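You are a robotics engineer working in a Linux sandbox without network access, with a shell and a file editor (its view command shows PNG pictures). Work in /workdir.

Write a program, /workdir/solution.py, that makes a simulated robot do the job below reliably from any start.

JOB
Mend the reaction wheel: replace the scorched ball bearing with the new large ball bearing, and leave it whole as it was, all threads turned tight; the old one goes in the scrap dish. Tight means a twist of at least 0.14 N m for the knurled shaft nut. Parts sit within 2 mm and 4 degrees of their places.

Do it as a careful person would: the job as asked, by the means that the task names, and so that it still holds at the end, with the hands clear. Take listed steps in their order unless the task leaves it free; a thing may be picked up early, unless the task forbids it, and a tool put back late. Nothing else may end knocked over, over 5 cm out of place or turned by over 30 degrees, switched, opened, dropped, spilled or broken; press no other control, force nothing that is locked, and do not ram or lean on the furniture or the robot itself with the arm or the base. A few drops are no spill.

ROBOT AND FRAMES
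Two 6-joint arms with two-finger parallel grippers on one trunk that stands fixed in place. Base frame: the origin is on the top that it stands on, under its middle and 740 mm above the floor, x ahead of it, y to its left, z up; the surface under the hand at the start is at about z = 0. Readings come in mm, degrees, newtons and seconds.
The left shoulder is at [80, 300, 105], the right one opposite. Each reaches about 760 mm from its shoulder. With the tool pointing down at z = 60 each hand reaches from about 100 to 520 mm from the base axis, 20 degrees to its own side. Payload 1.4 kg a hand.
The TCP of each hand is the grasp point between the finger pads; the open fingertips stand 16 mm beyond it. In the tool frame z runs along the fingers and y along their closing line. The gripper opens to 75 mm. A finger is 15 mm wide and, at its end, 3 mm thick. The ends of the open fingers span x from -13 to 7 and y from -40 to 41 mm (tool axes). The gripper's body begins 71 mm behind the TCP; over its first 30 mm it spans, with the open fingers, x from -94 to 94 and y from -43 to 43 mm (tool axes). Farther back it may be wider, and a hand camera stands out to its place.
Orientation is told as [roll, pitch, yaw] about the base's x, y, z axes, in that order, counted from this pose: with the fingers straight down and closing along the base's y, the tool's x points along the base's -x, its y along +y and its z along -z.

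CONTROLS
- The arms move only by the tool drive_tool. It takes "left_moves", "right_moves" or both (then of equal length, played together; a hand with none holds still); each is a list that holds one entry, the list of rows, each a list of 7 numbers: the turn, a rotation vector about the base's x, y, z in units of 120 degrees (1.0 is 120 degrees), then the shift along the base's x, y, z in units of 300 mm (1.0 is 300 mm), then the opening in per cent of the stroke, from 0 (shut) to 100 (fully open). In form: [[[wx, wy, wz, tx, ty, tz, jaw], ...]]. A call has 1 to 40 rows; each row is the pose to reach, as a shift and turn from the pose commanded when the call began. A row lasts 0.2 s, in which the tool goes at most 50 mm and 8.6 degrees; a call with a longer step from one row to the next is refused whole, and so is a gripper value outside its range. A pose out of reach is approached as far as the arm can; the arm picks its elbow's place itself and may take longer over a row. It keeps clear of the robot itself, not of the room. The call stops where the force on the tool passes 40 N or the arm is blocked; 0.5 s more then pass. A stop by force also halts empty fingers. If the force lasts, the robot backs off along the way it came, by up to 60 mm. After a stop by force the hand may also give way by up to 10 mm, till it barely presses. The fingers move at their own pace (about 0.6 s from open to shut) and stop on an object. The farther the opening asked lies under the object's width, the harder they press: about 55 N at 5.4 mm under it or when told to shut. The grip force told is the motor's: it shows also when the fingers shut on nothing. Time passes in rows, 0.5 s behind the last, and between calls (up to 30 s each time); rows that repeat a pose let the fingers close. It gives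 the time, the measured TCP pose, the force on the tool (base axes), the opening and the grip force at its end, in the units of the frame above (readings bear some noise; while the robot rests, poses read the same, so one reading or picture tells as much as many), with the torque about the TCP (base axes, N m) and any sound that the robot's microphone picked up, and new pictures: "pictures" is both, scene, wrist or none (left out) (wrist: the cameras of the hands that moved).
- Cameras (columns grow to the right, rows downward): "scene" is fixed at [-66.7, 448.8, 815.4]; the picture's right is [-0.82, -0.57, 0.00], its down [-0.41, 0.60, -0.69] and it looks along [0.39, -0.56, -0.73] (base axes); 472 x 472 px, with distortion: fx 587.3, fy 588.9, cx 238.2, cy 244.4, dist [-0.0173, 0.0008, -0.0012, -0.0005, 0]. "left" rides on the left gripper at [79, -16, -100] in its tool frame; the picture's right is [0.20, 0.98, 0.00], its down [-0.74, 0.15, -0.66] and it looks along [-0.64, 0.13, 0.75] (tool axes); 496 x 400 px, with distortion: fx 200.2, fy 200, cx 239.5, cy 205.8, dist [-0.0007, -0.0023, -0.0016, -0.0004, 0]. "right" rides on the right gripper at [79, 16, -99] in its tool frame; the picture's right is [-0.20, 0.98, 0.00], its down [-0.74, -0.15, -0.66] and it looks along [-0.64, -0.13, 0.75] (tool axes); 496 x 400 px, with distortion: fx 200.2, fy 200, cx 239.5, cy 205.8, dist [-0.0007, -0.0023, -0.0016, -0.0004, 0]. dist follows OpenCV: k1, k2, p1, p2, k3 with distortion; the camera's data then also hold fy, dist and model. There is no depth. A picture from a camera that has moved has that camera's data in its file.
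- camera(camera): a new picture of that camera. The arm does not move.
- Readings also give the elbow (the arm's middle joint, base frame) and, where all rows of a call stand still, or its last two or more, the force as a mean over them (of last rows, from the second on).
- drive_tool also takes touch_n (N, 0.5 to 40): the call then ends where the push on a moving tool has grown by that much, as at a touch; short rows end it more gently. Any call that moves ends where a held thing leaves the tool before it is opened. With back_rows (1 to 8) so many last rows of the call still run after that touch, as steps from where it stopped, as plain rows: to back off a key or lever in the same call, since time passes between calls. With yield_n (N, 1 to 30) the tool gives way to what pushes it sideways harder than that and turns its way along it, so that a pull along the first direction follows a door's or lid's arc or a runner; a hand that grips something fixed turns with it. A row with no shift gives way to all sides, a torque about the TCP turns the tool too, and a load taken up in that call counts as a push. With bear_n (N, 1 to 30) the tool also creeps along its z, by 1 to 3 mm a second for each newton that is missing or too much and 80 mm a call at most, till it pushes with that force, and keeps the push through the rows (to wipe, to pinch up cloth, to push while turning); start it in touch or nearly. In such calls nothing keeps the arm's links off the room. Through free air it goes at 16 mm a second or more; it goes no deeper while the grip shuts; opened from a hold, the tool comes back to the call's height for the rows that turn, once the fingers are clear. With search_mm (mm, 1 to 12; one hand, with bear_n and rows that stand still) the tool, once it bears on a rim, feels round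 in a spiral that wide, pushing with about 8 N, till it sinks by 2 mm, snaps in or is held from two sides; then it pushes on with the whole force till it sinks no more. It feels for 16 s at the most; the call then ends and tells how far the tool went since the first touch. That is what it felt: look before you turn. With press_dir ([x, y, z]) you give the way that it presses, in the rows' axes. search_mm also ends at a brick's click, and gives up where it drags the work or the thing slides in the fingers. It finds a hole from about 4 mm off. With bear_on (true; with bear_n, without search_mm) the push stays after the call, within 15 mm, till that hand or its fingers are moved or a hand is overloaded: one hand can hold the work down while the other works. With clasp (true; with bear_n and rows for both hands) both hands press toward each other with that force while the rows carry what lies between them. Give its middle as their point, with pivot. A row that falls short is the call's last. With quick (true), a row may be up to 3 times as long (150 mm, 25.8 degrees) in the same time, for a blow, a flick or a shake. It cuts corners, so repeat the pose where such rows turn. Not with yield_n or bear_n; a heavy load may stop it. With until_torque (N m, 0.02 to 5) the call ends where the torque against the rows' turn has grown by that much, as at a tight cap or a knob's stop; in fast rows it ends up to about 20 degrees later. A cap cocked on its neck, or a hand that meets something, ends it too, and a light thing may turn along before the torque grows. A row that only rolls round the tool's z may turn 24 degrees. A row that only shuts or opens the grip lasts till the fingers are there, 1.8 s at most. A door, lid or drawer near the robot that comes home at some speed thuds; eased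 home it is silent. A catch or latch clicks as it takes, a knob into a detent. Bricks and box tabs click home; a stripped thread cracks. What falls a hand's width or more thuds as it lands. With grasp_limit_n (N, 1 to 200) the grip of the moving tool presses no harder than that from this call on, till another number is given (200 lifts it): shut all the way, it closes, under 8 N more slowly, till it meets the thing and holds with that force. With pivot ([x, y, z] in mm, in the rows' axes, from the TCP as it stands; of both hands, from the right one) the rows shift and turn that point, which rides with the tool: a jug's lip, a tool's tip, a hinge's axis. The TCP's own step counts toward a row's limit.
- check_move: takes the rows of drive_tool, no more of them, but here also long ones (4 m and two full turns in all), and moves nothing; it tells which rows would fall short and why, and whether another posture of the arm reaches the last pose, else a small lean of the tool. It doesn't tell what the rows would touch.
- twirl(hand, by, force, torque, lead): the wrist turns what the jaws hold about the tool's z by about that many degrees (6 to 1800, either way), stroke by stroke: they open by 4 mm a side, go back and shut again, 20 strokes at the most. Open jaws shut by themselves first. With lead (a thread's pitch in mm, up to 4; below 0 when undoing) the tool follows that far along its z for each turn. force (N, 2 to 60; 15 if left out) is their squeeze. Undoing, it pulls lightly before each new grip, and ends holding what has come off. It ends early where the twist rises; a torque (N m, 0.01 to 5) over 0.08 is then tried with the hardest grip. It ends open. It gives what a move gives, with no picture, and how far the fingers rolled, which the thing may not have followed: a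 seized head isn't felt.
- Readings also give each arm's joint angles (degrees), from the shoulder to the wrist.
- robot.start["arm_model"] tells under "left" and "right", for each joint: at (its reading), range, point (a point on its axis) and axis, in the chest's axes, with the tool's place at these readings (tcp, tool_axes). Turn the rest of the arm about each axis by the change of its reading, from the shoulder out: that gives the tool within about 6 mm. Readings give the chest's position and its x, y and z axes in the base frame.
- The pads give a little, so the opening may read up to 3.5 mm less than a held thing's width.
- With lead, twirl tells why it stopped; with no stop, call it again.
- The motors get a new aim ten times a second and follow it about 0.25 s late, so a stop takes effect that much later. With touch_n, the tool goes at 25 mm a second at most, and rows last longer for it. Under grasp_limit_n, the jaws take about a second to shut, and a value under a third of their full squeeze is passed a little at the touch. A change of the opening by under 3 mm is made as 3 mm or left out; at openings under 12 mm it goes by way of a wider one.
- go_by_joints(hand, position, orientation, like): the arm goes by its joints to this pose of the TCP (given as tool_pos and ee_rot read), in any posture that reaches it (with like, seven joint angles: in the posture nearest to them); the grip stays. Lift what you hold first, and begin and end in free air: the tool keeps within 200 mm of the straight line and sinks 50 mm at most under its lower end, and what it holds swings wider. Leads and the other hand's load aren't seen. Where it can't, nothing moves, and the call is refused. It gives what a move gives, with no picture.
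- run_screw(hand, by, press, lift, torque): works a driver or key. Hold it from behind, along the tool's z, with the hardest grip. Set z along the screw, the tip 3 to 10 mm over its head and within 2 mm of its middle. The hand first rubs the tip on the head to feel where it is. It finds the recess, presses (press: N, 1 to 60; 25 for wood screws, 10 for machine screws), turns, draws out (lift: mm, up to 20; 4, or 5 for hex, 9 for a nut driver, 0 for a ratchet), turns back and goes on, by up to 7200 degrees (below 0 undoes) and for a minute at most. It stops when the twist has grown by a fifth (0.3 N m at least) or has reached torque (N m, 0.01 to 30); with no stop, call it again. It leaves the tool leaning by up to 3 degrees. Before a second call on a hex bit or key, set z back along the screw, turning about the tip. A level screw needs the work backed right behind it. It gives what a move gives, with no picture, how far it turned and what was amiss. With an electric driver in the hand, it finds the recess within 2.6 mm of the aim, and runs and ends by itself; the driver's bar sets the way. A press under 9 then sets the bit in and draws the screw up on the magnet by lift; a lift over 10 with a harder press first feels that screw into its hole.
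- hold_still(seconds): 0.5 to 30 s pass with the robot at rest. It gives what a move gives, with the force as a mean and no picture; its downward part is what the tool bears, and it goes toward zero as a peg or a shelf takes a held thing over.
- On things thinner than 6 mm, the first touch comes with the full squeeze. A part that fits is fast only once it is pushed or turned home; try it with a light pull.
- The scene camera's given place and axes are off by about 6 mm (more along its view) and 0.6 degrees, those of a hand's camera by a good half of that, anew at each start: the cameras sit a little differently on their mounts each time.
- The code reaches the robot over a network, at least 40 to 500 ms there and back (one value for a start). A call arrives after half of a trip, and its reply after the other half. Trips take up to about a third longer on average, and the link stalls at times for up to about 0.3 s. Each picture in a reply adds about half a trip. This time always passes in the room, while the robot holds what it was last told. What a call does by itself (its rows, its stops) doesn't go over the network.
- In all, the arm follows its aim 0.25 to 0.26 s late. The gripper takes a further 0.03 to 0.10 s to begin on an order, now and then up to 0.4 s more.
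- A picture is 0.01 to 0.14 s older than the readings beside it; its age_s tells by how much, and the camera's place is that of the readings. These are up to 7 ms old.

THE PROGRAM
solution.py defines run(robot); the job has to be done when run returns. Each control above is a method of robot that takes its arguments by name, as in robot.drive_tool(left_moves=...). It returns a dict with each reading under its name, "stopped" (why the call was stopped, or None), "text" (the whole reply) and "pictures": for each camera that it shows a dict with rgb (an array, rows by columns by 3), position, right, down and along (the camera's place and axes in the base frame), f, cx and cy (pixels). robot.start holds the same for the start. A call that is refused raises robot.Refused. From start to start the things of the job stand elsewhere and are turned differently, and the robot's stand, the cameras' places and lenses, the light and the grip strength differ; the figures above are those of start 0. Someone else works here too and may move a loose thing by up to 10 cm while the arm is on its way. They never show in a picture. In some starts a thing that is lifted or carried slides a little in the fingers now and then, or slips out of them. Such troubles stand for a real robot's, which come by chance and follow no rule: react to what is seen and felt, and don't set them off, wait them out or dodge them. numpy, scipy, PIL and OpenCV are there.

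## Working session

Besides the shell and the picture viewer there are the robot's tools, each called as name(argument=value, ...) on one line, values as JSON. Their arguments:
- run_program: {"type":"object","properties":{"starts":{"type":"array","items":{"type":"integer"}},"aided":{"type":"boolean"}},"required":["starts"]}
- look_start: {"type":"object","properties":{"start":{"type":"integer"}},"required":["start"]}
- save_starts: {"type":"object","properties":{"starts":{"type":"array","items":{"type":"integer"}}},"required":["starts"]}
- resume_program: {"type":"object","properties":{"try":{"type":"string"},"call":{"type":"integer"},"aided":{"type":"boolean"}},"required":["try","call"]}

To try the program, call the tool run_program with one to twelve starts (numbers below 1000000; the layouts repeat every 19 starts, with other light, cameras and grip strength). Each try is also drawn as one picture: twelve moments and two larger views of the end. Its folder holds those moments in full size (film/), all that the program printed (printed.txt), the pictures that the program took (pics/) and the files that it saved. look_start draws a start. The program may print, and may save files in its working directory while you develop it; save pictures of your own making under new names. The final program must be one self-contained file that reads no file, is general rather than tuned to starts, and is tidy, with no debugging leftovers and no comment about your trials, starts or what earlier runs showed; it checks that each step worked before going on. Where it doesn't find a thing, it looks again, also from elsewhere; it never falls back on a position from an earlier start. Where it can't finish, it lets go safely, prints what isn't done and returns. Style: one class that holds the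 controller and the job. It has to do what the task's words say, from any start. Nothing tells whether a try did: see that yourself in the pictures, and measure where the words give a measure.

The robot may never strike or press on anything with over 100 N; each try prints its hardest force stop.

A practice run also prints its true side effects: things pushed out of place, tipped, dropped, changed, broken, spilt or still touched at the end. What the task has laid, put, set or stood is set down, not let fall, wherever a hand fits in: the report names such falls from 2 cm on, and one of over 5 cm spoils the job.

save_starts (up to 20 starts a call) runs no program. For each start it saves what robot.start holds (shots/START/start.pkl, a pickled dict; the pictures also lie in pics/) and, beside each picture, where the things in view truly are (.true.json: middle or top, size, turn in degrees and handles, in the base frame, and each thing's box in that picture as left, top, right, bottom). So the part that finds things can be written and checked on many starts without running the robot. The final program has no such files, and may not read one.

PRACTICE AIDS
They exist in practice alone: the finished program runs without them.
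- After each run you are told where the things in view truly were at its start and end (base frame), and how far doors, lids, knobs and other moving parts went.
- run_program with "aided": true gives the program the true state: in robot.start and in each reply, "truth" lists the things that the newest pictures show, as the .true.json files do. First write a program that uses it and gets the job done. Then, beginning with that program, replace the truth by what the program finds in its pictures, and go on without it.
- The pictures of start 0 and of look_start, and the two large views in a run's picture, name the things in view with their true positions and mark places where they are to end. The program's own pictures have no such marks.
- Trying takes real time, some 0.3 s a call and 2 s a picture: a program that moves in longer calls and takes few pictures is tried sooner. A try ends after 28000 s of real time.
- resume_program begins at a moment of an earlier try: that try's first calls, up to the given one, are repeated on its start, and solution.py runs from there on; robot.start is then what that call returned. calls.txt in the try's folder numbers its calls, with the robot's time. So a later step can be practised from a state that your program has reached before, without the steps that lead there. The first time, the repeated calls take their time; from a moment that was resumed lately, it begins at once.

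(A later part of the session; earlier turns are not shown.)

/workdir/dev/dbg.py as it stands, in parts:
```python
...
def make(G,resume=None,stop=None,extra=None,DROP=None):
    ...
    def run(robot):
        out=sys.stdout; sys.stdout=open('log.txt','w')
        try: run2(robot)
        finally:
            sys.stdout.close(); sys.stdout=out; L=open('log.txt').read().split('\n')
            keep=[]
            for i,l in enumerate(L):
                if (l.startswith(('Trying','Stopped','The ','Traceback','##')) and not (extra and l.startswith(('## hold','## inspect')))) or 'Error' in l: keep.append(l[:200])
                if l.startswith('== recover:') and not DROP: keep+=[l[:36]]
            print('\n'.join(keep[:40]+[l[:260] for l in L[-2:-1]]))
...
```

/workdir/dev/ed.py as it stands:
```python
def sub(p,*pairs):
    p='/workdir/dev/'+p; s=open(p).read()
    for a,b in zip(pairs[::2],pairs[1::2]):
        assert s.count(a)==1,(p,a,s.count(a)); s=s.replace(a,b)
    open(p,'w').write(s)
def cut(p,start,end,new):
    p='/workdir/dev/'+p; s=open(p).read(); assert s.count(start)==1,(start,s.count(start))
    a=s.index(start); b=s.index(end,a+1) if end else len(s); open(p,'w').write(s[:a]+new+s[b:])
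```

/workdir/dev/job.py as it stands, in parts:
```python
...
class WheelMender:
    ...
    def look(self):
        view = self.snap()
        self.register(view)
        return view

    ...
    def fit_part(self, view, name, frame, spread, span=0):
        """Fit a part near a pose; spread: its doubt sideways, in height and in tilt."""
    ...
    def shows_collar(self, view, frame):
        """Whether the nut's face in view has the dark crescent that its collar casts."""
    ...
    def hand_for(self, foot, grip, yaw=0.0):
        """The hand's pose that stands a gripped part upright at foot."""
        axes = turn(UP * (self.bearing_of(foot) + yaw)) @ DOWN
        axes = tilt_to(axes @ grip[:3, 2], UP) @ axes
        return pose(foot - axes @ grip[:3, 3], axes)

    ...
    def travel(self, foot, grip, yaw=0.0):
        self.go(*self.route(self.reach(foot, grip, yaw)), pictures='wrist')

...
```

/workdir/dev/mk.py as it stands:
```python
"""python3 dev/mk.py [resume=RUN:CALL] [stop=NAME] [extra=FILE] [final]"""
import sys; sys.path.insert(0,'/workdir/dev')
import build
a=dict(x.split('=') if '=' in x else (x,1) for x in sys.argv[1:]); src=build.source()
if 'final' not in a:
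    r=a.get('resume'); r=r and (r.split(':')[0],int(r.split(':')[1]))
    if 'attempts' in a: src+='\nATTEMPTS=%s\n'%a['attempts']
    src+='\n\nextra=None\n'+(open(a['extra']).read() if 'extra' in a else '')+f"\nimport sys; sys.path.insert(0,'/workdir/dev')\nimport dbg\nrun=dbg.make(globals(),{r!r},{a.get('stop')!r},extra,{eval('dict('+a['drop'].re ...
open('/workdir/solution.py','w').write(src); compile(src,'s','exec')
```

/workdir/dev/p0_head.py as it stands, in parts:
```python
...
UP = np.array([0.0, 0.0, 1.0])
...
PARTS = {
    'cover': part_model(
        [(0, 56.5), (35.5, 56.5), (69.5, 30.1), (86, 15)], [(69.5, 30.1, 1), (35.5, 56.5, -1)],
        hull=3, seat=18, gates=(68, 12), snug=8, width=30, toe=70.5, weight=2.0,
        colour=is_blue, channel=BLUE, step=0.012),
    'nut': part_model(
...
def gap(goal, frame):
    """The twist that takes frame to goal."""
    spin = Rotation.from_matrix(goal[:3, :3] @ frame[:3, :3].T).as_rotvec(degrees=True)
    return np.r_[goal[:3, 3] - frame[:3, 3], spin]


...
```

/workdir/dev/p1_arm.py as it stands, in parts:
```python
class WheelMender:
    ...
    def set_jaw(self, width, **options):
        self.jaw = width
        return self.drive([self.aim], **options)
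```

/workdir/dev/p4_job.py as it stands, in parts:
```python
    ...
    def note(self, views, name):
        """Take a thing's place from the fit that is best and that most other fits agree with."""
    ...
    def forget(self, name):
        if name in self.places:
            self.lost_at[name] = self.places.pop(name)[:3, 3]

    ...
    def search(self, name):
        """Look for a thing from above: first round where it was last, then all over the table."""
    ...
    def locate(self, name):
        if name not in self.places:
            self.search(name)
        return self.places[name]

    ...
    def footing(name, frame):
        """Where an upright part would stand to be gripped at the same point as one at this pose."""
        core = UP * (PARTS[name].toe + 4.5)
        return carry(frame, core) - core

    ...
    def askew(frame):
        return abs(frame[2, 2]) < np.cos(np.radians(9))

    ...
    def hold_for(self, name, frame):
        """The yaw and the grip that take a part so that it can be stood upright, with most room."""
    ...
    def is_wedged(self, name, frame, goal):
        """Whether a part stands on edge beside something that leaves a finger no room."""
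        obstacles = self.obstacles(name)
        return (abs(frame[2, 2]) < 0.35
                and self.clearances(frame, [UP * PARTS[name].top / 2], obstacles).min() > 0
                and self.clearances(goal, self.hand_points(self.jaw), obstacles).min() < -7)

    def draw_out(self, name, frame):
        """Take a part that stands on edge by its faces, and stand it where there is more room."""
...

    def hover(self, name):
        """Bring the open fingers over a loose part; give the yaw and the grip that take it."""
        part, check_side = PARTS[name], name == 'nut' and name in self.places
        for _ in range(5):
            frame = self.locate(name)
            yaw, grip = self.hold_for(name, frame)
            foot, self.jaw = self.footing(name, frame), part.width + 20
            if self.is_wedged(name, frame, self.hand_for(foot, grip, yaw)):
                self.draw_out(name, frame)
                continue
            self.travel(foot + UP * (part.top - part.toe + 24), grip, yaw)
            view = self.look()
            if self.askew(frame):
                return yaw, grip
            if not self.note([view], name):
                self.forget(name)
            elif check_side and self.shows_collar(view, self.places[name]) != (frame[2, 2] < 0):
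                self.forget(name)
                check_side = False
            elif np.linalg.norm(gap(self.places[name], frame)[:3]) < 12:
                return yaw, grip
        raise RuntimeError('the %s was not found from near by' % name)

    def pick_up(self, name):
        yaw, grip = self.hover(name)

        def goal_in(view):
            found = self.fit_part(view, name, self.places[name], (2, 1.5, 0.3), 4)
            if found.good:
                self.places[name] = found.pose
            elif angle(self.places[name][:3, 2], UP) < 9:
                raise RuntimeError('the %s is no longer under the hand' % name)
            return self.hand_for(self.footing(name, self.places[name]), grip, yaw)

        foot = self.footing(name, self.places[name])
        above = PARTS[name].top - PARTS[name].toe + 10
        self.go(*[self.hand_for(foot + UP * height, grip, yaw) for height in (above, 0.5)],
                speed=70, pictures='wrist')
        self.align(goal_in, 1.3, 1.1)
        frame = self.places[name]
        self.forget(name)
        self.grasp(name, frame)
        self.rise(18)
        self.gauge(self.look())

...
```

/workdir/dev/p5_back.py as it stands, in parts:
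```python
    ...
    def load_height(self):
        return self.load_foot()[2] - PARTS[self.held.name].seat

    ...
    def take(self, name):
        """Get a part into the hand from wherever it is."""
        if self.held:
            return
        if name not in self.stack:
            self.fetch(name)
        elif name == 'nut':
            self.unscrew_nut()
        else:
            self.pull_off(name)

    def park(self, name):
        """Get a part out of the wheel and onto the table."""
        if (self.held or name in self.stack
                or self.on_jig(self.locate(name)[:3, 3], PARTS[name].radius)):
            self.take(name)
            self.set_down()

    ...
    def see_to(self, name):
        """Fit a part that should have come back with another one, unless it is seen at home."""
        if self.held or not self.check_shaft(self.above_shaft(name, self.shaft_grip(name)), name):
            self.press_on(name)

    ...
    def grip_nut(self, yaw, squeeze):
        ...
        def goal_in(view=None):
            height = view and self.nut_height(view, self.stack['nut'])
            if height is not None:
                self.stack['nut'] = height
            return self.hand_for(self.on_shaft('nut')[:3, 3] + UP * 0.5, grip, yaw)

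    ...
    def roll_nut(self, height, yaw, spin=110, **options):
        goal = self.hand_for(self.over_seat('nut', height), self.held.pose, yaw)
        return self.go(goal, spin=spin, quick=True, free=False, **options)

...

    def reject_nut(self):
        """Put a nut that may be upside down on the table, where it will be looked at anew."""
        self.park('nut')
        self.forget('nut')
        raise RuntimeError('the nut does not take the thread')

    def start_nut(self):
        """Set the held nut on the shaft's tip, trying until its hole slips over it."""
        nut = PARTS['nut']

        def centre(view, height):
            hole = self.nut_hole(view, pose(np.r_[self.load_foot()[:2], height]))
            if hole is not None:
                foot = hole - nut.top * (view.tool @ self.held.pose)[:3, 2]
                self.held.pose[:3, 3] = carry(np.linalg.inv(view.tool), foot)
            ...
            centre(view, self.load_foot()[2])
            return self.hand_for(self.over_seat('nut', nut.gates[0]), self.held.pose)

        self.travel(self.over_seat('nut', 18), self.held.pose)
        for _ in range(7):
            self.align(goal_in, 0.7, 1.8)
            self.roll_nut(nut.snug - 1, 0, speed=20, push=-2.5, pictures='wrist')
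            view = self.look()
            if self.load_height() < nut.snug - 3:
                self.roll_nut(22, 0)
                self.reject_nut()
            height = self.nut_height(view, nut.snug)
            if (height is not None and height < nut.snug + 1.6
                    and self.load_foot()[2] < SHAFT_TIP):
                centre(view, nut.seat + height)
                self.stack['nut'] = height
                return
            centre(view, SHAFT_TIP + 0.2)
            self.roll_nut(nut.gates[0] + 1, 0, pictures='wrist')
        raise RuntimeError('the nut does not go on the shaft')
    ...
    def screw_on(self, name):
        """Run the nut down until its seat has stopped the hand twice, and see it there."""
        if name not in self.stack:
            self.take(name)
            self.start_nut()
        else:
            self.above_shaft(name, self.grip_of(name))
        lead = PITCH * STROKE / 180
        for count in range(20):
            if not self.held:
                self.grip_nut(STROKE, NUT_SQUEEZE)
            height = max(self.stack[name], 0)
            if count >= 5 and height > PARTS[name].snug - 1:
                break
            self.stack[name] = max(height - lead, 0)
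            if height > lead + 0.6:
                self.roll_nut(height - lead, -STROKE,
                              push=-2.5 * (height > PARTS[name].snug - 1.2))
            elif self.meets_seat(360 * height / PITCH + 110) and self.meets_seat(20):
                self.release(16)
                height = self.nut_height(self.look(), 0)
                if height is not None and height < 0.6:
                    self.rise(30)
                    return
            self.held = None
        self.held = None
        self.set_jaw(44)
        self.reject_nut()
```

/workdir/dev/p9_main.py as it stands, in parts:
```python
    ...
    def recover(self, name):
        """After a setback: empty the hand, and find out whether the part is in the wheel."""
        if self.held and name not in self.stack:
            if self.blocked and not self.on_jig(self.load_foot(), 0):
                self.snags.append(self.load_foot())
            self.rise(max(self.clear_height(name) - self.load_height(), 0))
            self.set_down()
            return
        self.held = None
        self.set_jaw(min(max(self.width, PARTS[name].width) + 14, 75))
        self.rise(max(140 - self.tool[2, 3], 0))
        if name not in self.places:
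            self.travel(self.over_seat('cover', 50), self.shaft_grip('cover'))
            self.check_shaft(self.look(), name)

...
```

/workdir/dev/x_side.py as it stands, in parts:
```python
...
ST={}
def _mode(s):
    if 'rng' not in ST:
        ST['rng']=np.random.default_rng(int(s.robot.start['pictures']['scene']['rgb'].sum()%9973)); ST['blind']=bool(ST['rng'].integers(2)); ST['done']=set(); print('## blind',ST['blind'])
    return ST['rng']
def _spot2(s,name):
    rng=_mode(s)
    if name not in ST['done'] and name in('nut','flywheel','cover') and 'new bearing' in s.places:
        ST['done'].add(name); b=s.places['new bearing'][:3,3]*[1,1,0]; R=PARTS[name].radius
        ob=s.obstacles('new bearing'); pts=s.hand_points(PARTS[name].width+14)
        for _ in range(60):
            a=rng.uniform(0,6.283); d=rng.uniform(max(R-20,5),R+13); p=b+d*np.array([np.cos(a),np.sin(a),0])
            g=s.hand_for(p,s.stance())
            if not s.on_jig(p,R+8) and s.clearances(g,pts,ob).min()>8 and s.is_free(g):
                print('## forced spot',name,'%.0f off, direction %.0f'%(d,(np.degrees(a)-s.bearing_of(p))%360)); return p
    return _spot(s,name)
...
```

```bash
cd /workdir/runs; for r in 421 423; do awk '/== tighten the nut/{f=1} f' 064_start$r/log.txt | grep -v "reg True" | cut -c1-170 | grep -m1 -B3 -A3 "push': -2.5"; done; python3 - <<'E'
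import glob,re,numpy as np
v=[]
for f in sorted(glob.glob('0[3-6]*/log.txt')):
    L=open(f).read().split('\n')
    for i,l in enumerate(L):
        m=re.match(r" (\d+) t\d+ go \[(.*?)\] miss \[(.*?)\] F .*'push': -2.5",l)
        if m and 'guess 7.00' in ' '.join(L[i+1:i+4]):
            h=re.search(r'nut height (\S+) guess 7.00',' '.join(L[i+1:i+4]))[1]
            v.append((6-float(m[3].split()[2]),h,f,m[1]))
v.sort(); print(len(v)); print([(round(a,1),h) for a,h,_,_ in v])
E
```

```text
 258 t412 go [-1.7 1.6 102.6] miss [-1.9 2.0 2.3 0.7 -0.0 -0.3] F [1.9 -1.7 1.6] Tz 0.02 w 26.5 
 259 t412 go [-3.0 2.3 98.1] miss [-1.2 -0.2 2.0 -0.1 -0.1 -0.2] F [1.2 -1.0 -1.0] Tz 0.01 w 26.5 
 260 t413 go [-2.8 2.6 98.1] miss [-0.3 0.2 0.9 -0.1 0.1 0.3] F [1.2 -0.6 -1.7] Tz 0.01 w 26.5 
 261 t415 go [-2.9 2.6 90.6] miss [-1.3 1.2 2.5 0.2 0.4 0.2] F [0.2 -1.8 2.1] Tz -0.04 w 26.5 {'push': -2.5}
 262 t416 go [-2.9 2.6 106.6] miss [-0.1 0.2 -0.3 -0.0 0.1 -0.0] F [-1.7 1.3 -2.6] Tz 0.04 w 26.5 
 265 t418 go [-117.7 -6.0 35.6] miss [1.3 1.2 -0.6 0.3 0.1 -0.0] F [0.8 -0.5 0.7] Tz 0.00 w 26.5 
     fit nut 19 0.45 at [-117.43 -8.60 15.46] tilt [0.1 -0.0] moved [-0.6 1.1 -0.3 -0.3 -0.0] sd [0.50 0.71 0.86 0.80 0.71]
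 253 t398 go [-1.5 1.0 98.1] miss [1.3 -0.9 1.5 -0.3 -0.3 0.2] F [1.1 -2.0 1.6] Tz 0.04 w 26.9 
 254 t398 go [-1.5 1.1 98.1] miss [-1.0 -0.1 0.2 0.1 0.1 -0.1] F [-1.2 -0.1 -1.6] Tz 0.05 w 26.9 
 255 t399 go [-1.5 1.1 98.1] miss [-0.6 -0.5 0.3 -0.1 0.1 -0.1] F [-1.3 0.4 -1.7] Tz 0.01 w 26.9 
 256 t400 go [-1.5 1.1 90.6] miss [-1.1 0.7 2.6 -0.1 0.2 0.1] F [-1.2 -0.7 1.0] Tz 0.02 w 26.9 {'push': -2.5}
 257 t401 go [-1.5 1.1 106.6] miss [0.1 -0.8 1.4 -0.4 -0.3 -0.1] F [-0.2 0.3 -2.1] Tz 0.02 w 26.9 
 260 t404 go [-9.9 -122.6 35.6] miss [0.9 0.8 -2.1 0.5 0.3 0.2] F [1.5 -0.6 0.4] Tz 0.01 w 26.9 
     fit nut 22 0.52 at [-9.26 -123.63 17.42] tilt [-0.3 0.3] moved [-1.0 1.0 0.2 0.1 -0.1] sd [0.54 0.61 0.83 0.78 0.72]
96
[(5.6, '7.41'), (5.7, '7.69'), (5.9, '6.53'), (6.1, '7.33'), (6.2, '7.53'), (6.3, '7.49'), (6.4, '7.41'), (6.5, '7.31'), (6.5, '7.37'), (6.7, '7.43'), (6.7, '7.51'), (6.7, '7.76'), (6.9, '7.52'), (7.0, '7.66'), (7.1, '7.38'), (7.1, '7.39'), (7.1, '7.6'), (7.1, '7.61'), (7.3, '7.75'), (7.3, '7.76'), (7.5, '7.41'), (7.6, '7.27'), (7.6, '7.3'), (7.6, '7.3'), (7.6, '7.36'), (7.6, '7.36'), (7.6, '7.38'), (7.6, '7.43'), (7.6, '7.52'), (7.6, '7.57'), (7.6, '7.66'), (7.7, '7.2'), (7.7, '7.28'), (7.7, '7.4'), (7.7, '7.61'), (7.7, 'None'), (7.8, '7.34'), (7.8, '7.75'), (7.8, '7.77'), (7.9, '7.32'), (7.9, '7.55'), (7.9, '7.56'), (7.9, '7.57'), (8.0, '7.28'), (8.0, '7.39'), (8.0, '7.46'), (8.0, '7.51'), (8.0, '7.73'), (8.0, '7.88'), (8.1, '7.29'), (8.1, '7.53'), (8.1, '7.55'), (8.1, '7.63'), (8.2, '7.36'), (8.2, '7.38'), (8.2, '7.39'), (8.2, '7.47'), (8.2, '7.49'), (8.2, '7.6'), (8.2, '7.6'), (8.2, '7.88'), (8.3, '7.42'), (8.3, 'None'), (8.4, '7.37'), (8.4, '7.49'), (8.4, '7.67'), (8.4, '7.99'), (8.4, '8.06'), (8.5, '7.64'), (8.6, '10.57'), (8.6, '7.71'), (8.6, '7.87'), (8.6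, '8.27'), (8.8, '3.82'), (8.8, '7.91'), (8.9, '16.47'), (8.9, '8.01'), (9.0, '15.18'), (9.3, '15.39'), (9.3, '15.44'), (9.4, '7.8'), (9.5, '14.87'), (10.3, '10.52'), (10.3, '5.63'), (10.7, '14.22'), (10.9, '14.28'), (11.0, '8.41'), (11.1, '14.39'), (11.1, 'None'), (11.5, 'None'), (12.4, '14.13'), (13.2, '16.78'), (13.7, '7.24'), (13.9, '15.45'), (16.9, 'None'), (18.2, '14.9')]
```

```bash
cd /workdir/runs; grep -v "reg True" 064_start426/log.txt | cut -c1-190 | awk '/## inspect nut 420-429/{f=1} f' | grep -v "^     fit" | sed -n 1,120p
```

```text
## inspect nut 420-429 at [-88 -126] est [-91 -123 9] tilt 1 true [-90 -122 7] tilt 0
   hold nut yaw 0 lean -0
 432 t934 go [-91.4 -122.0 55.6] miss [0.1 0.5 -0.3 -0.1 -0.0 -0.1] F [0.7 1.0 1.0] Tz 0.04 w 48.0 
 433 t936 go [-91.3 -121.0 21.3] miss [0.3 -1.1 0.6 0.1 -0.0 -0.0] F [-0.6 -0.7 1.1] Tz 0.02 w 48.0 
 434 jaw 0 -> 26.5 54.2 moved [0.1 0.2 -0.5 0.1 0.0 -0.1]
 435 t939 go [-91.9 -120.2 38.1] miss [-0.1 0.0 0.5 0.0 0.0 0.1] F [-1.2 0.7 -1.7] Tz 0.04 w 26.5 
 437 t942 go [-1.2 1.4 100.7] miss [2.5 0.3 -1.4 -0.2 -0.4 0.1] F [-1.2 -0.3 4.4] Tz 0.02 w 26.3 
 438 t944 go [-0.7 1.0 96.2] miss [2.5 -0.1 -5.9 0.1 -0.5 -0.3] F [0.4 -0.7 6.0] Tz 0.01 w 26.3 
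 439 t944 go [-0.7 1.0 96.2] miss [2.6 -0.5 -5.8 0.4 -0.3 -0.0] F [0.9 -2.1 10.0] Tz 0.04 w 26.3 
 440 t946 go [-0.7 1.0 96.2] miss [2.7 -0.6 -5.7 0.4 -0.3 0.0] F [1.6 -2.3 11.9] Tz 0.02 w 26.3 
 441 t946 go [-0.7 1.0 96.2] miss [2.5 -0.9 -5.5 0.3 -0.4 0.1] F [-0.3 -1.4 11.3] Tz 0.03 w 26.3 
 442 t949 go [-0.7 1.0 88.7] miss [2.3 -1.7 -12.2 0.5 0.1 -0.0] F [1.5 -1.9 21.0] Tz 0.03 w 26.3 {'push': -2.5}
     nut height 14.9 guess 7.00
 443 t950 go [-6.3 5.2 105.9] miss [-4.4 -1.0 2.2 -0.4 0.9 -0.3] F [1.5 -1.5 -1.2] Tz -0.06 w 26.3 
 444 t951 go [-6.3 5.3 104.9] miss [-4.8 0.1 0.1 0.2 1.4 -0.3] F [1.5 -0.6 0.0] Tz 0.01 w 26.3 
 445 t952 go [-6.2 5.1 104.9] miss [-2.7 0.2 4.5 -0.4 0.4 -0.0] F [0.0 1.1 4.6] Tz 0.01 w 26.3 
 446 t953 go [-6.3 5.2 104.9] miss [-1.9 0.9 2.6 -0.3 0.3 -0.1] F [1.5 -1.1 0.0] Tz -0.01 w 26.3 
 447 t954 go [-6.3 5.3 104.9] miss [-0.2 1.3 0.4 0.4 -0.0 0.4] F [1.5 -0.7 -0.6] Tz 0.03 w 26.3 
 448 t955 go [-6.3 5.2 97.4] miss [-0.5 0.3 -2.6 0.4 0.4 0.0] F [0.1 -1.2 10.7] Tz -0.03 w 26.3 {'push': -2.5}
     nut height 10.57 guess 7.00
 449 t956 go [-6.2 5.2 105.8] miss [0.1 -1.0 3.4 -0.7 -0.8 -0.0] F [-3.0 1.8 -1.2] Tz 0.03 w 26.3 
 450 t957 go [-6.3 5.2 104.8] miss [0.1 -5.5 5.3 -1.4 0.1 -0.1] F [2.1 -2.0 0.3] Tz 0.02 w 26.3 
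 451 t958 go [-6.2 5.2 104.8] miss [0.7 -0.1 -0.7 0.1 -0.1 0.4] F [0.2 -1.4 -0.3] Tz -0.04 w 26.3 
 452 t960 go [-6.2 5.2 97.3] miss [3.1 -3.5 -1.7 -0.7 -0.6 0.2] F [1.0 0.5 11.1] Tz -0.02 w 26.3 {'push': -2.5}
     nut height None guess 7.00
 453 t961 go [-5.2 4.4 104.1] miss [2.9 -4.3 3.2 -1.4 -1.0 -0.0] F [0.3 1.0 1.2] Tz 0.01 w 26.3 
 454 t962 go [-5.3 4.5 103.1] miss [0.4 -0.4 1.2 -0.4 -0.2 0.0] F [0.5 0.8 -1.5] Tz -0.01 w 26.3 
 455 t963 go [-5.1 4.4 103.1] miss [-0.1 0.6 0.5 0.2 -0.2 -0.1] F [-0.3 1.1 -1.3] Tz -0.01 w 26.3 
 456 t964 go [-5.2 4.4 103.1] miss [-1.6 0.0 -1.3 0.1 0.7 -0.0] F [-1.7 0.5 -2.4] Tz 0.01 w 26.3 
 457 t966 go [-5.2 4.4 103.1] miss [4.8 -4.4 3.5 -1.3 -1.5 -0.0] F [0.9 -0.4 3.6] Tz -0.02 w 26.3 
 458 t967 go [-5.2 4.4 95.6] miss [5.0 -7.4 -2.3 -1.3 -0.5 -0.1] F [-1.0 1.7 3.0] Tz -0.03 w 26.3 {'push': -2.5}
     nut height None guess 7.00
 459 t968 go [-4.1 3.6 102.4] miss [0.6 -1.9 1.0 -0.9 -0.3 -0.0] F [-2.8 2.6 -1.4] Tz 0.06 w 26.3 
 460 t969 go [-4.1 3.6 101.4] miss [1.1 -3.3 0.3 -0.7 -0.1 0.0] F [1.0 -1.3 1.9] Tz -0.03 w 26.3 
 461 t970 go [-4.1 3.6 101.4] miss [-3.1 1.7 -0.4 -0.3 0.2 -0.1] F [0.7 -0.4 2.4] Tz 0.03 w 26.3 
 462 t971 go [-4.1 3.6 101.4] miss [0.1 -0.6 -0.2 -0.2 -0.1 0.1] F [0.6 0.3 1.3] Tz 0.02 w 26.3 
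 463 t973 go [-4.1 3.6 93.9] miss [2.3 -3.9 -5.1 -0.8 -0.5 -0.1] F [0.8 1.3 9.3] Tz -0.04 w 26.3 {'push': -2.5}
     nut height None guess 7.00
 464 t974 go [-5.0 4.2 103.7] miss [0.0 -1.2 -0.2 -0.2 -0.2 -0.1] F [-0.8 1.5 -2.1] Tz -0.03 w 26.3 
 465 t975 go [-4.9 4.2 102.7] miss [-3.5 3.9 0.6 1.0 0.9 -0.0] F [0.1 -0.7 -1.0] Tz 0.02 w 26.3 
 466 t976 go [-5.1 4.3 102.7] miss [-1.1 1.3 0.9 0.3 0.2 -0.0] F [0.6 0.1 0.3] Tz 0.02 w 26.3 
 467 t977 go [-5.1 4.3 102.7] miss [-0.3 -0.1 0.1 -0.1 0.0 -0.0] F [2.2 -0.8 0.1] Tz -0.01 w 26.3 
 468 t978 go [-5.0 4.2 95.2] miss [1.0 -1.0 -5.0 0.1 0.1 0.1] F [1.1 -2.3 9.7] Tz 0.01 w 26.3 {'push': -2.5}
     nut height 8.41 guess 7.00
 469 t980 go [-5.9 4.9 105.2] miss [2.7 -1.9 3.0 -0.6 -0.8 -0.1] F [-2.2 2.1 -1.6] Tz -0.01 w 26.3 
 470 t980 go [-5.9 4.9 104.2] miss [-2.7 0.9 0.1 0.2 0.7 -0.1] F [1.6 -1.3 0.0] Tz 0.05 w 26.3 
 471 t982 go [-5.9 5.0 104.2] miss [2.1 0.2 -0.2 0.3 -0.7 -0.0] F [-0.5 -0.3 -1.1] Tz -0.04 w 26.3 
 472 t983 go [-5.9 4.9 104.2] miss [1.7 -1.9 2.5 -0.2 -0.5 0.1] F [0.5 0.0 0.0] Tz 0.04 w 26.3 
 473 t984 go [-5.9 5.0 104.2] miss [0.1 -0.8 2.3 -0.4 -0.4 -0.0] F [-1.9 2.5 -1.0] Tz -0.01 w 26.3 
 474 t985 go [-5.9 5.0 96.7] miss [-0.5 0.8 -4.3 0.4 0.4 0.1] F [0.8 -1.3 6.6] Tz 0.00 w 26.3 {'push': -2.5}
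     nut height 10.52 guess 7.00
 475 t986 go [-6.3 5.3 105.7] miss [1.0 -0.5 1.5 -0.0 -0.1 -0.0] F [-2.4 2.5 -2.3] Tz -0.01 w 26.3 
Trying again, as the nut does not go on the shaft.
== recover: checkpoint 475 t=986 bias [0.13 -0.05 -0.15 -0.35 -0.07 0.14] lag [0.42 0.66 0.55 0.35 0.60 0.54] err [-0.2 0.2 0.4 -0.1 -2.2 1.7] jig [267.4 74.3 -0.1] {'dish': '[50 -292]', 'co
   TRUTH large bal [0 0] z26 tilt3 | wheel cov [39 171] z0 tilt0 | scrap dis [50 -290] z0 tilt0 | flywheel [-1 -1] z25 tilt3 | small bal [-7 -9] z51 tilt73 | knurled s [-5 3] z84 tilt1 | sco
 476 t987 go [-7.2 5.7 109.3] miss [-0.2 0.8 0.7 0.3 0.1 -0.1] F [0.9 -0.6 -0.9] Tz 0.01 w 26.3 
 479 t991 go [-21.9 -122.7 42.2] miss [0.4 0.0 -2.1 0.5 0.6 0.3] F [-0.8 1.2 -0.6] Tz 0.03 w 26.3 
 480 t993 go [-20.3 -125.0 23.6] miss [-0.3 1.0 2.8 -0.1 0.0 -0.1] F [-0.3 -0.3 2.1] Tz -0.02 w 26.3 {'push': -1.5}
 481 t994 go [-20.3 -125.0 19.6] miss [-0.3 1.5 -1.2 0.1 -0.1 -0.1] F [0.5 -0.5 1.5] Tz 0.02 w 26.3 {'push': -1.5}
## lower nut True -2.8 481
 482 jaw 40 -> 40.3 0.2 moved [0.2 0.4 -1.8 -0.1 -0.0 -0.0]
 483 t996 go [-19.8 -126.0 46.5] miss [-1.2 1.5 2.6 -0.1 -0.0 -0.0] F [-2.5 3.3 -1.0] Tz 0.02 w 40.3 
== recovered: checkpoint 483 t=996 bias [0.05 0.22 -0.42 -0.08 -0.19 0.20] lag [0.38 0.81 0.40 0.20 0.53 0.51] err [-0.3 0.2 0.3 -0.1 -2.2 1.7] jig [267.4 74.3 -0.1] {'dish': '[50 -292]', 'c
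   TRUTH large bal [0 0] z26 tilt3 | wheel cov [39 171] z0 tilt0 | scrap dis [50 -290] z0 tilt0 | flywheel [-1 -1] z25 tilt3 | small bal [-7 -9] z51 tilt73 | knurled s [-19 -128] z0 tilt0 | 
   hold nut yaw 0 lean -0
 485 t999 go [-17.4 -130.0 54.0] miss [-1.7 2.6 0.6 0.3 -0.1 -0.1] F [1.8 -2.0 0.9] Tz -0.03 w 48.3 
## collar False 485
 486 t1001 go [-19.7 -126.8 20.5] miss [1.6 0.3 1.1 -0.2 0.1 0.3] F [-1.5 1.7 0.4] Tz 0.01 w 48.3 
 487 t1002 go [-19.7 -126.9 19.5] miss [2.0 0.7 1.3 0.1 -0.1 0.3] F [0.9 -3.3 -0.7] Tz 0.01 w 48.3 
 488 t1003 go [-19.8 -126.8 19.8] miss [-1.0 0.2 -0.4 0.1 -0.0 -0.1] F [-1.2 2.8 -1.6] Tz 0.02 w 48.3 
 489 jaw 0 -> 26.2 53.6 moved [1.7 -1.1 1.9 -0.4 -0.2 0.2]
 490 t1006 go [-17.0 -127.8 39.3] miss [0.0 0.0 1.2 0.0 0.0 -0.0] F [-0.1 0.5 -1.6] Tz -0.02 w 26.2 
 492 t1010 go [1.1 -1.2 103.3] miss [-0.7 -1.6 -0.4 -0.3 0.1 -0.1] F [0.9 -1.6 0.6] Tz 0.01 w 26.2 
 493 t1011 go [1.1 -1.3 98.8] miss [-0.4 -1.4 -4.4 -0.1 0.1 0.0] F [0.1 2.1 5.0] Tz -0.01 w 26.2 
 494 t1012 go [1.1 -1.2 98.8] miss [0.2 -1.6 -4.5 -0.2 -0.0 -0.1] F [0.6 0.6 8.0] Tz -0.06 w 26.2 
 495 t1013 go [1.1 -1.3 98.8] miss [0.6 -1.8 -4.3 -0.2 0.0 -0.1] F [2.0 0.0 10.0] Tz -0.02 w 26.2 
 496 t1014 go [1.1 -1.3 98.8] miss [0.6 -2.3 -4.2 -0.1 0.2 -0.2] F [2.6 -1.5 11.0] Tz 0.01 w 26.2 
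 497 t1016 go [1.1 -1.2 91.3] miss [1.1 -2.3 -10.9 0.1 0.2 -0.1] F [2.7 1.1 18.0] Tz 0.01 w 26.2 {'push': -2.5}
     nut height None guess 7.00
 498 t1017 go [-3.8 2.3 107.3] miss [0.1 1.1 0.8 -0.1 0.1 0.2] F [1.2 -0.7 1.4] Tz -0.01 w 26.2 
 499 t1018 go [-3.8 2.3 106.3] miss [0.1 1.7 1.0 0.2 0.0 -0.2] F [0.9 -1.8 -0.3] Tz 0.00 w 26.2 
 500 t1019 go [-3.8 2.3 106.3] miss [-0.5 0.8 -0.1 0.2 0.3 0.1] F [0.2 -1.9 0.2] Tz 0.06 w 26.2 
 501 t1020 go [-3.8 2.2 106.3] miss [0.2 1.7 0.7 0.5 -0.3 0.0] F [-1.8 2.3 -1.3] Tz -0.03 w 26.2 
 502 t1021 go [-3.7 2.3 106.3] miss [2.4 -2.3 2.5 -0.7 -0.6 0.0] F [-0.1 1.3 -1.4] Tz 0.02 w 26.2 
 503 t1022 go [-3.8 2.3 98.8] miss [2.3 -1.8 -4.3 0.0 -0.1 -0.1] F [0.9 -1.0 8.4] Tz 0.00 w 26.2 {'push': -2.5}
     nut height 5.63 guess 7.00
 504 t1024 go [-4.0 2.4 107.7] miss [2.5 -2.3 3.9 -1.0 -1.0 0.1] F [-1.9 1.7 -0.1] Tz 0.00 w 26.2 
 505 t1024 go [-4.0 2.5 106.7] miss [-2.5 1.3 1.8 0.4 0.4 -0.2] F [0.2 -0.4 -0.7] Tz 0.02 w 26.2 
 506 t1026 go [-4.0 2.4 106.7] miss [-0.8 1.0 -0.5 0.4 0.4 -0.2] F [1.1 0.9 -2.1] Tz 0.01 w 26.2 
 507 t1027 go [-4.0 2.4 106.7] miss [-0.5 1.0 3.1 -0.3 -0.3 0.4] F [0.1 0.3 3.2] Tz 0.01 w 26.2 
 508 t1028 go [-4.0 2.4 106.7] miss [3.2 -3.1 3.0 -0.6 -0.5 0.2] F [2.0 -2.8 0.6] Tz 0.00 w 26.2 
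 509 t1029 go [-3.9 2.3 99.2] miss [2.3 -2.6 -2.8 -0.6 -0.6 -0.1] F [-2.2 1.0 6.8] Tz 0.01 w 26.2 {'push': -2.5}
     nut height 3.82 guess 7.00
 510 t1032 go [3.5 2.9 96.2] miss [-2.4 1.4 -4.7 1.1 1.3 -0.3] F [0.1 -1.2 1.7] Tz 0.05 w 26.2 {'push': np.float64(-0.0)}
 511 t1036 go [-0.5 -0.9 87.1] miss [-1.7 1.7 0.1 0.3 0.3 0.0] F [2.5 -2.3 1.1] Tz -0.05 w 44.2 {'jaw': 44}
     nut height None guess 3.06
 512 t1037 go [-0.5 -0.9 87.1] miss [2.0 -0.4 0.9 -0.1 -0.4 -0.3] F [0.1 -0.7 0.2] Tz -0.04 w 44.2 
     nut height None guess 3.06
 513 t1038 go [-0.5 -0.9 87.1] miss [0.7 -0.2 3.1 -0.3 -0.5 -0.1] F [-1.7 1.0 -0.8] Tz 0.01 w 44.2 
     nut height None guess 3.06
 514 t1039 go [-0.5 -0.9 87.1] miss [-1.2 0.6 -1.0 0.1 0.1 -0.0] F [0.8 -1.0 -0.1] Tz -0.07 w 44.2 
     nut height None guess 3.06
 515 jaw 0 -> 7.2 48.4 moved [-0.8 0.6 2.0 -0.0 -0.0 -0.0]
Trying again, as the nut could not be gripped.
== recover: checkpoint 515 t=1041 bias [0.09 0.35 -0.05 -0.08 -0.13 0.03] lag [0.41 1.09 0.53 0.43 0.40 0.42] err [-0.4 0.2 0.3 -0.1 -2.2 1.7] jig [268.1 74.8 0.0] {'dish': '[49 -292]', 'cov
   TRUTH large bal [0 0] z26 tilt2 | wheel cov [39 171] z0 tilt0 | scrap dis [50 -290] z0 tilt0 | flywheel [0 -1] z25 tilt2 | small bal [-95 -86] z0 tilt0 | knurled s [39 15] z41 tilt178 | s
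 516 jaw 42 -> 42.2 0.1 moved [0.7 -0.5 0.2 -0.1 -0.2 -0.0]
 517 t1044 go [0.6 -1.3 140.0] miss [0.0 -0.0 -0.9 0.1 0.2 0.0] F [-0.9 0.8 -0.8] Tz 0.02 w 42.2 
 519 t1050 go [-1.4 1.5 155.1] miss [-0.1 -0.3 0.3 0.3 0.3 0.1] F [1.5 -0.5 0.6] Tz 0.06 w 42.2 
     nut height None guess 2.00
     nut height None guess 6.00
     shaft height nut None
== recovered: checkpoint 519 t=1050 bias [0.10 0.54 -0.29 0.14 -0.11 0.11] lag [0.42 0.98 0.39 0.30 0.41 0.37] err [-0.4 0.2 0.3 -0.1 -2.2 1.7] jig [268.1 74.8 0.0] {'dish': '[49 -292]', 'co
   TRUTH large bal [0 0] z26 tilt2 | wheel cov [39 171] z0 tilt0 | scrap dis [50 -290] z0 tilt0 | flywheel [0 -1] z25 tilt2 | small bal [-95 -86] z0 tilt0 | knurled s [39 15] z41 tilt178 | s
 522 t1056 go [-18.2 -125.2 64.7] miss [0.8 -0.0 4.0 -0.3 -0.1 -0.1] F [-0.3 -0.8 0.9] Tz 0.02 w 75.0 
 525 t1061 go [-23.0 -122.1 63.5] miss [-1.1 1.8 1.9 -0.6 -0.3 -0.4] F [0.3 0.3 0.5] Tz -0.03 w 75.0 
 528 t1067 go [-26.6 -127.8 63.5] miss [1.3 0.8 0.9 -0.0 -0.2 0.6] F [0.6 -1.0 0.4] Tz -0.02 w 75.0 
## inspect nut 519-528 at [-20 -128] est - true [39 15 49] tilt 178
 531 t1074 go [-6.6 -73.2 160.0] miss [0.2 -1.2 0.4 -0.2 -0.1 -0.2] F [0.9 -1.7 0.6] Tz 0.06 w 75.0 
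 534 t1076 go [-102.7 -119.0 160.0] miss [1.0 -1.4 2.6 -0.4 -0.2 0.1] F [-1.1 2.0 -1.8] Tz -0.05 w 75.0 
```

```bash
cd /workdir/runs; grep -v "reg True" 064_start426/log.txt | cut -c1-190 | awk '/## inspect nut 540-549/{f=1} f' | sed -n 1,14p; echo ...; grep -v "reg True" 064_start426/log.txt | cut -c1-190 | grep "^##\|^Try\|^Stop\|^The" | tail -42 | cut -c1-120
```

```text
## inspect nut 540-549 at [42 14] est [39 14 49] tilt 178 true [39 15 49] tilt 178
## hold nut yaw 75 lean -30
 552 t1109 go [42.3 16.8 96.6] miss [-0.2 0.5 1.1 -0.2 0.1 0.1] F [0.2 -0.4 0.4] Tz -0.03 w 48.0 
     fit nut 8 0.14 at [53.00 26.47 53.60] tilt [-0.1 1.9] moved [14.2 12.2 -2.1 0.0 0.0] sd [0.34 0.30 1.80 0.30 0.30]
     fit nut 7 0.32 at [151.52 103.15 14.52] tilt [-0.0 -0.0] moved [10.9 7.2 0.5 -0.0 0.0] sd [1.23 1.11 2.27 0.30 0.30]
     fit nut 8 0.11 at [12.31 241.67 14.40] tilt [-0.0 -0.0] moved [-13.0 16.4 0.4 -0.0 0.0] sd [0.23 2.03 1.57 0.30 0.30]
     fit nut 15 0.22 at [-79.33 -68.09 14.63] tilt [-0.0 0.0] moved [11.6 14.3 0.6 0.0 0.0] sd [0.72 0.34 1.26 0.30 0.29]
 555 t1117 go [40.1 20.9 123.5] miss [0.9 -1.8 0.6 -0.2 -0.2 -0.4] F [2.1 -0.7 0.9] Tz 0.06 w 75.0 
 558 t1121 go [33.7 18.7 123.5] miss [0.2 -0.4 -0.3 0.1 -0.3 0.6] F [1.8 -1.4 0.7] Tz -0.02 w 75.0 
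 561 t1126 go [32.5 12.1 83.5] miss [-0.1 0.7 -1.5 0.4 0.3 0.0] F [0.4 -0.1 0.8] Tz 0.02 w 75.0 
## inspect nut 552-561 at [39 14] est [39 14 49] tilt 178 true [39 15 49] tilt 178
## hold nut yaw 75 lean -30
 564 t1138 go [42.2 16.7 96.8] miss [1.6 -0.4 1.8 -0.6 0.2 0.2] F [1.0 0.2 0.8] Tz 0.03 w 48.1 
     fit nut 9 0.16 at [52.85 25.33 55.12] tilt [-0.6 1.7] moved [14.2 11.2 -0.8 -0.0 0.0] sd [0.24 0.27 1.41 0.30 0.30]
...
## inspect nut 552-561 at [39 14] est [39 14 49] tilt 178 true [39 15 49] tilt 178
## hold nut yaw 75 lean -30
## inspect nut 564-573 at [39 14] est [39 14 49] tilt 178 true [39 15 49] tilt 178
## hold nut yaw 75 lean -30
## inspect nut 576-585 at [39 14] est [39 14 49] tilt 178 true [39 15 49] tilt 178
## hold nut yaw 75 lean -30
## inspect nut 588-597 at [39 14] est [39 14 49] tilt 178 true [39 15 49] tilt 178
## hold nut yaw 90 lean -35
Trying again, as the nut was not found from near by.
## inspect nut 604-613 at [39 14] est [39 14 49] tilt 178 true [39 15 49] tilt 178
## hold nut yaw 75 lean -30
## inspect nut 616-625 at [39 14] est [39 14 49] tilt 178 true [39 15 49] tilt 178
## hold nut yaw 90 lean -35
## inspect nut 628-637 at [39 14] est [39 14 49] tilt 178 true [39 15 49] tilt 178
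## hold nut yaw 90 lean -35
## inspect nut 640-649 at [39 14] est [39 14 49] tilt 178 true [39 15 49] tilt 178
## hold nut yaw 90 lean -35
## inspect nut 652-661 at [39 14] est [39 14 49] tilt 178 true [39 15 49] tilt 178
## hold nut yaw 90 lean -35
Trying again, as the nut was not found from near by.
## inspect nut 668-677 at [39 14] est [39 14 49] tilt 178 true [39 15 49] tilt 178
## hold nut yaw 75 lean -30
## inspect nut 680-689 at [39 14] est [39 14 49] tilt 178 true [39 15 49] tilt 178
## hold nut yaw 75 lean -30
## inspect nut 692-701 at [39 14] est [39 14 49] tilt 178 true [39 15 49] tilt 178
## hold nut yaw 90 lean -35
## inspect nut 704-713 at [39 14] est [39 14 49] tilt 178 true [39 15 49] tilt 178
## hold nut yaw 75 lean -30
## inspect nut 716-725 at [39 14] est [39 14 49] tilt 178 true [39 15 49] tilt 178
## hold nut yaw 75 lean -30
Trying again, as the nut was not found from near by.
## inspect nut 732-741 at [39 14] est [39 14 49] tilt 178 true [39 15 49] tilt 178
## hold nut yaw 75 lean -30
## inspect nut 744-753 at [39 14] est [39 14 49] tilt 178 true [39 15 49] tilt 178
## hold nut yaw 75 lean -30
## inspect nut 756-765 at [39 14] est [39 14 49] tilt 178 true [39 15 49] tilt 178
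## hold nut yaw 75 lean -30
## inspect nut 768-777 at [39 14] est [39 14 49] tilt 178 true [39 15 49] tilt 178
## hold nut yaw 75 lean -30
## inspect nut 780-789 at [39 14] est [39 14 49] tilt 178 true [39 15 49] tilt 178
## hold nut yaw 75 lean -30
Stopped, as the nut was not found from near by. Not done: tighten the nut, fit the cover, see that the old bearing is st
```

```bash
cd /workdir/dev; python3 - <<'E'
from ed import *
cut('p4_job.py','    def hover(self, name):','        foot = self.footing(name, self.places[name])\n','''    def hover(self, name):
        """Bring the open fingers over a loose part; give yaw and grip, and whether it shows."""
        part = PARTS[name]
        for _ in range(5):
            is_stale, frame = name in self.places, self.locate(name)
            yaw, grip = self.hold_for(name, frame)
            foot, self.jaw = self.footing(name, frame), part.width + 20
            if self.is_wedged(name, frame, self.hand_for(foot, grip, yaw)):
                self.draw_out(name, frame)
                continue
            self.travel(foot + UP * (part.top - part.toe + 24), grip, yaw)
            view = self.look()
            if self.askew(frame):
                return yaw, grip, False
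            shows = self.note([view], name)
            if is_stale and (not shows or name == 'nut'
                             and self.shows_collar(view, self.places[name]) != (frame[2, 2] < 0)):
                self.forget(name)
            elif np.linalg.norm(gap(self.places[name], frame)[:3]) < 12:
                return yaw, grip, shows
        raise RuntimeError('the %s was not found from near by' % name)

    def pick_up(self, name):
        yaw, grip, shows = self.hover(name)

        def goal_in(view):
            found = self.fit_part(view, name, self.places[name], (2, 1.5, 0.3), 4)
            if found.good:
                self.places[name] = found.pose
            elif shows and self.places[name][2, 2] > 0:
                raise RuntimeError('the %s is no longer under the hand' % name)
            return self.hand_for(self.footing(name, self.places[name]), grip, yaw)

''')
cut('p5_back.py','    def reject_nut(self):','    def start_nut(self):','')
sub('p5_back.py','''            if self.load_height() < nut.snug - 3:
                self.roll_nut(22, 0)
                self.reject_nut()
''','','''        self.held = None
        self.set_jaw(44)
        self.reject_nut()
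''','''        # It may be upside down, so it goes back on the table to be looked at anew.
        self.held = None
        self.set_jaw(44)
        self.park(name)
        self.forget(name)
        raise RuntimeError('the nut does not take the thread')
''','''                self.stack['nut'] = height
            return self.hand_for(self.on_shaft''','''                self.stack['nut'] = max(height, 0)
            return self.hand_for(self.on_shaft''','''        if name not in self.stack:
            self.take(name)
            self.start_nut()
''','''        if name not in self.stack:
            self.see_to('small bearing')
            self.take(name)
            self.start_nut()
''')
sub('p9_main.py','''        if self.held and name not in self.stack:
            if self.blocked''','''        name = self.held.name if self.held else name
        if self.held and name not in self.stack:
            if self.blocked''')
E
grep -n "def screw_on" -A38 p5_back.py; cd /workdir/runs;  python3 - <<'E'
import glob,re,numpy as np
v=[]
for f in sorted(glob.glob('0[3-6]*/log.txt')):
    L=open(f).read().split('\n')
    for i,l in enumerate(L):
        if l.startswith('== fit the cover'):
            for k in L[i-5:i]:
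                m=re.match(r'\s+nut height (\S+) guess 0.00',k)
                if m and m[1]!='None': v.append(float(m[1]))
print(len(v),np.percentile(v,[0,5,50,95,100]))
E
```

```text
212:    def screw_on(self, name):
213-        """Run the nut down until its seat has stopped the hand twice, and see it there."""
214-        if name not in self.stack:
215-            self.see_to('small bearing')
216-            self.take(name)
217-            self.start_nut()
218-        else:
219-            self.above_shaft(name, self.grip_of(name))
220-        lead = PITCH * STROKE / 180
221-        for count in range(20):
222-            if not self.held:
223-                self.grip_nut(STROKE, NUT_SQUEEZE)
224-            height = max(self.stack[name], 0)
225-            if count >= 5 and height > PARTS[name].snug - 1:
226-                break
227-            self.stack[name] = max(height - lead, 0)
228-            if height > lead + 0.6:
229-                self.roll_nut(height - lead, -STROKE,
230-                              push=-2.5 * (height > PARTS[name].snug - 1.2))
231-            elif self.meets_seat(360 * height / PITCH + 110) and self.meets_seat(20):
232-                self.release(16)
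233-                height = self.nut_height(self.look(), 0)
234-                if height is not None and height < 0.6:
235-                    self.rise(30)
236-                    return
237-            self.held = None
238-        # It may be upside down, so it goes back on the table to be looked at anew.
239-        self.held = None
240-        self.set_jaw(44)
241-        self.park(name)
242-        self.forget(name)
243-        raise RuntimeError('the nut does not take the thread')
72 [0.13   0.2255 0.36   0.4925 0.58  ]
```

```bash
cd /workdir/runs;  python3 - <<'E'
import glob,re,numpy as np
v=[]
for f in sorted(glob.glob('0[1-6]*/log.txt')):
    L=[l for l in open(f).read().split('\n') if 'reg ' not in l]
    for i,l in enumerate(L):
        if re.match(r' \d+ jaw 44 ',l) and i+1<len(L):
            m=re.match(r'\s+nut height (\S+) guess 0.00',L[i+1])
            if m:
                v.append((m[1],f))
                if m[1]=='None' or float(m[1])>=0.6: print(f); print('\n'.join(x[:150] for x in L[i-7:i+12]))
z=[float(a) for a,_ in v if a!='None']; print(len(v),np.percentile(z,[0,5,50,95,100]))
E
```

```text
Traceback (most recent call last):
  File "<stdin>", line 11, in <module>
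IndexError: index -1 is out of bounds for axis 0 with size 0
```

```bash
cd /workdir/runs; grep -B12 "== fit the cover" 064_start416/log.txt | cut -c1-150; python3 - <<'E'
import glob,re,numpy as np
v=[]
for f in sorted(glob.glob('0[1-6]*/log.txt')):
    L=[l for l in open(f).read().split('\n') if 'reg ' not in l]
    for i,l in enumerate(L):
        if re.match(r' \d+ jaw 44 ',l) or re.match(r' \d+ jaw 44.0 ',l) :
            m=re.search(r'nut height (\S+) guess 0.00',' '.join(L[i+1:i+3]))
            if m:
                v.append((m[1],f))
                if m[1]=='None' or float(m[1])>=0.6: print(f); print('\n'.join(x[:150] for x in L[i-7:i+12]))
z=[float(a) for a,_ in v if a!='None']; print(len(v),z and np.percentile(z,[0,5,50,95,100]))
E
```

```text
     reg True [-0.33 0.20 -0.11 0.04 0.02 -0.02]
     nut height 0.27 guess 0.18
 306 jaw 0 -> 26.8 41.0 moved [-0.6 -0.0 0.0 -0.1 -0.1 0.5]
   !! 307 stopped in row 22 (left hand): the torque grew by the amount asked; the commanded pose is now the measured one ['stopped in row 22 (left han
 308 t636 go [1.2 1.5 83.6] miss [2.4 2.1 -0.1 -0.1 0.0 -111.5] F [2.1 -1.5 -0.3] Tz -0.09 w 26.5 
   !! 309 stopped in row 5 (left hand): the torque grew by the amount asked; the commanded pose is now the measured one ['stopped in row 5 (left hand)
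 310 t640 go [-1.5 1.1 83.6] miss [0.2 2.0 -0.1 -0.1 -0.1 -19.3] F [0.4 0.2 -0.3] Tz -0.05 w 26.5 
 311 jaw 44 -> 44.5 0.1 moved [-0.0 0.0 -0.0 -0.0 -0.0 -0.0]
   !! 312 None ['taken']
     reg True [1.69 1.05 0.16 -0.11 -0.06 0.18]
     nut height 0.35 guess 0.00
 313 t642 go [-0.1 0.2 113.9] miss [2.2 -2.3 -0.1 -0.4 -0.5 -0.1] F [-1.2 0.6 -2.4] Tz 0.01 w 44.5 
== fit the cover: checkpoint 313 t=642 bias [-0.04 -0.29 0.22 0.18 -0.01 0.21] lag [0.45 0.60 0.52 0.34 0.29 0.59] err [-0.0 -0.1 -0.9 -2.4 2.2 -0.7] 
85 [0.13  0.234 0.36  0.478 0.58 ]
```

```bash
cd /workdir/dev; python3 - <<'E'
from ed import *
sub('p5_back.py','height is not None and height < 0.6:','height is not None and height < 0.8:')
sub('x_side.py','d=rng.uniform(max(R-20,5),R+13)',"d=rng.uniform(R if name=='cover' else max(R-20,5),R+13)","ST['blind']=bool(ST['rng'].integers(2))","ST['blind']=bool(ST['rng'].integers(3))")
sub('dbg.py',"not (extra and l.startswith(('## hold','## inspect')))","not (extra and l.startswith(('## hold','## inspect','## lower nut True','## lower cover True','## lower flywheel True')))")
E
cd ..; python3 dev/mk.py extra=dev/x_side.py
```

```text
(no output)
```

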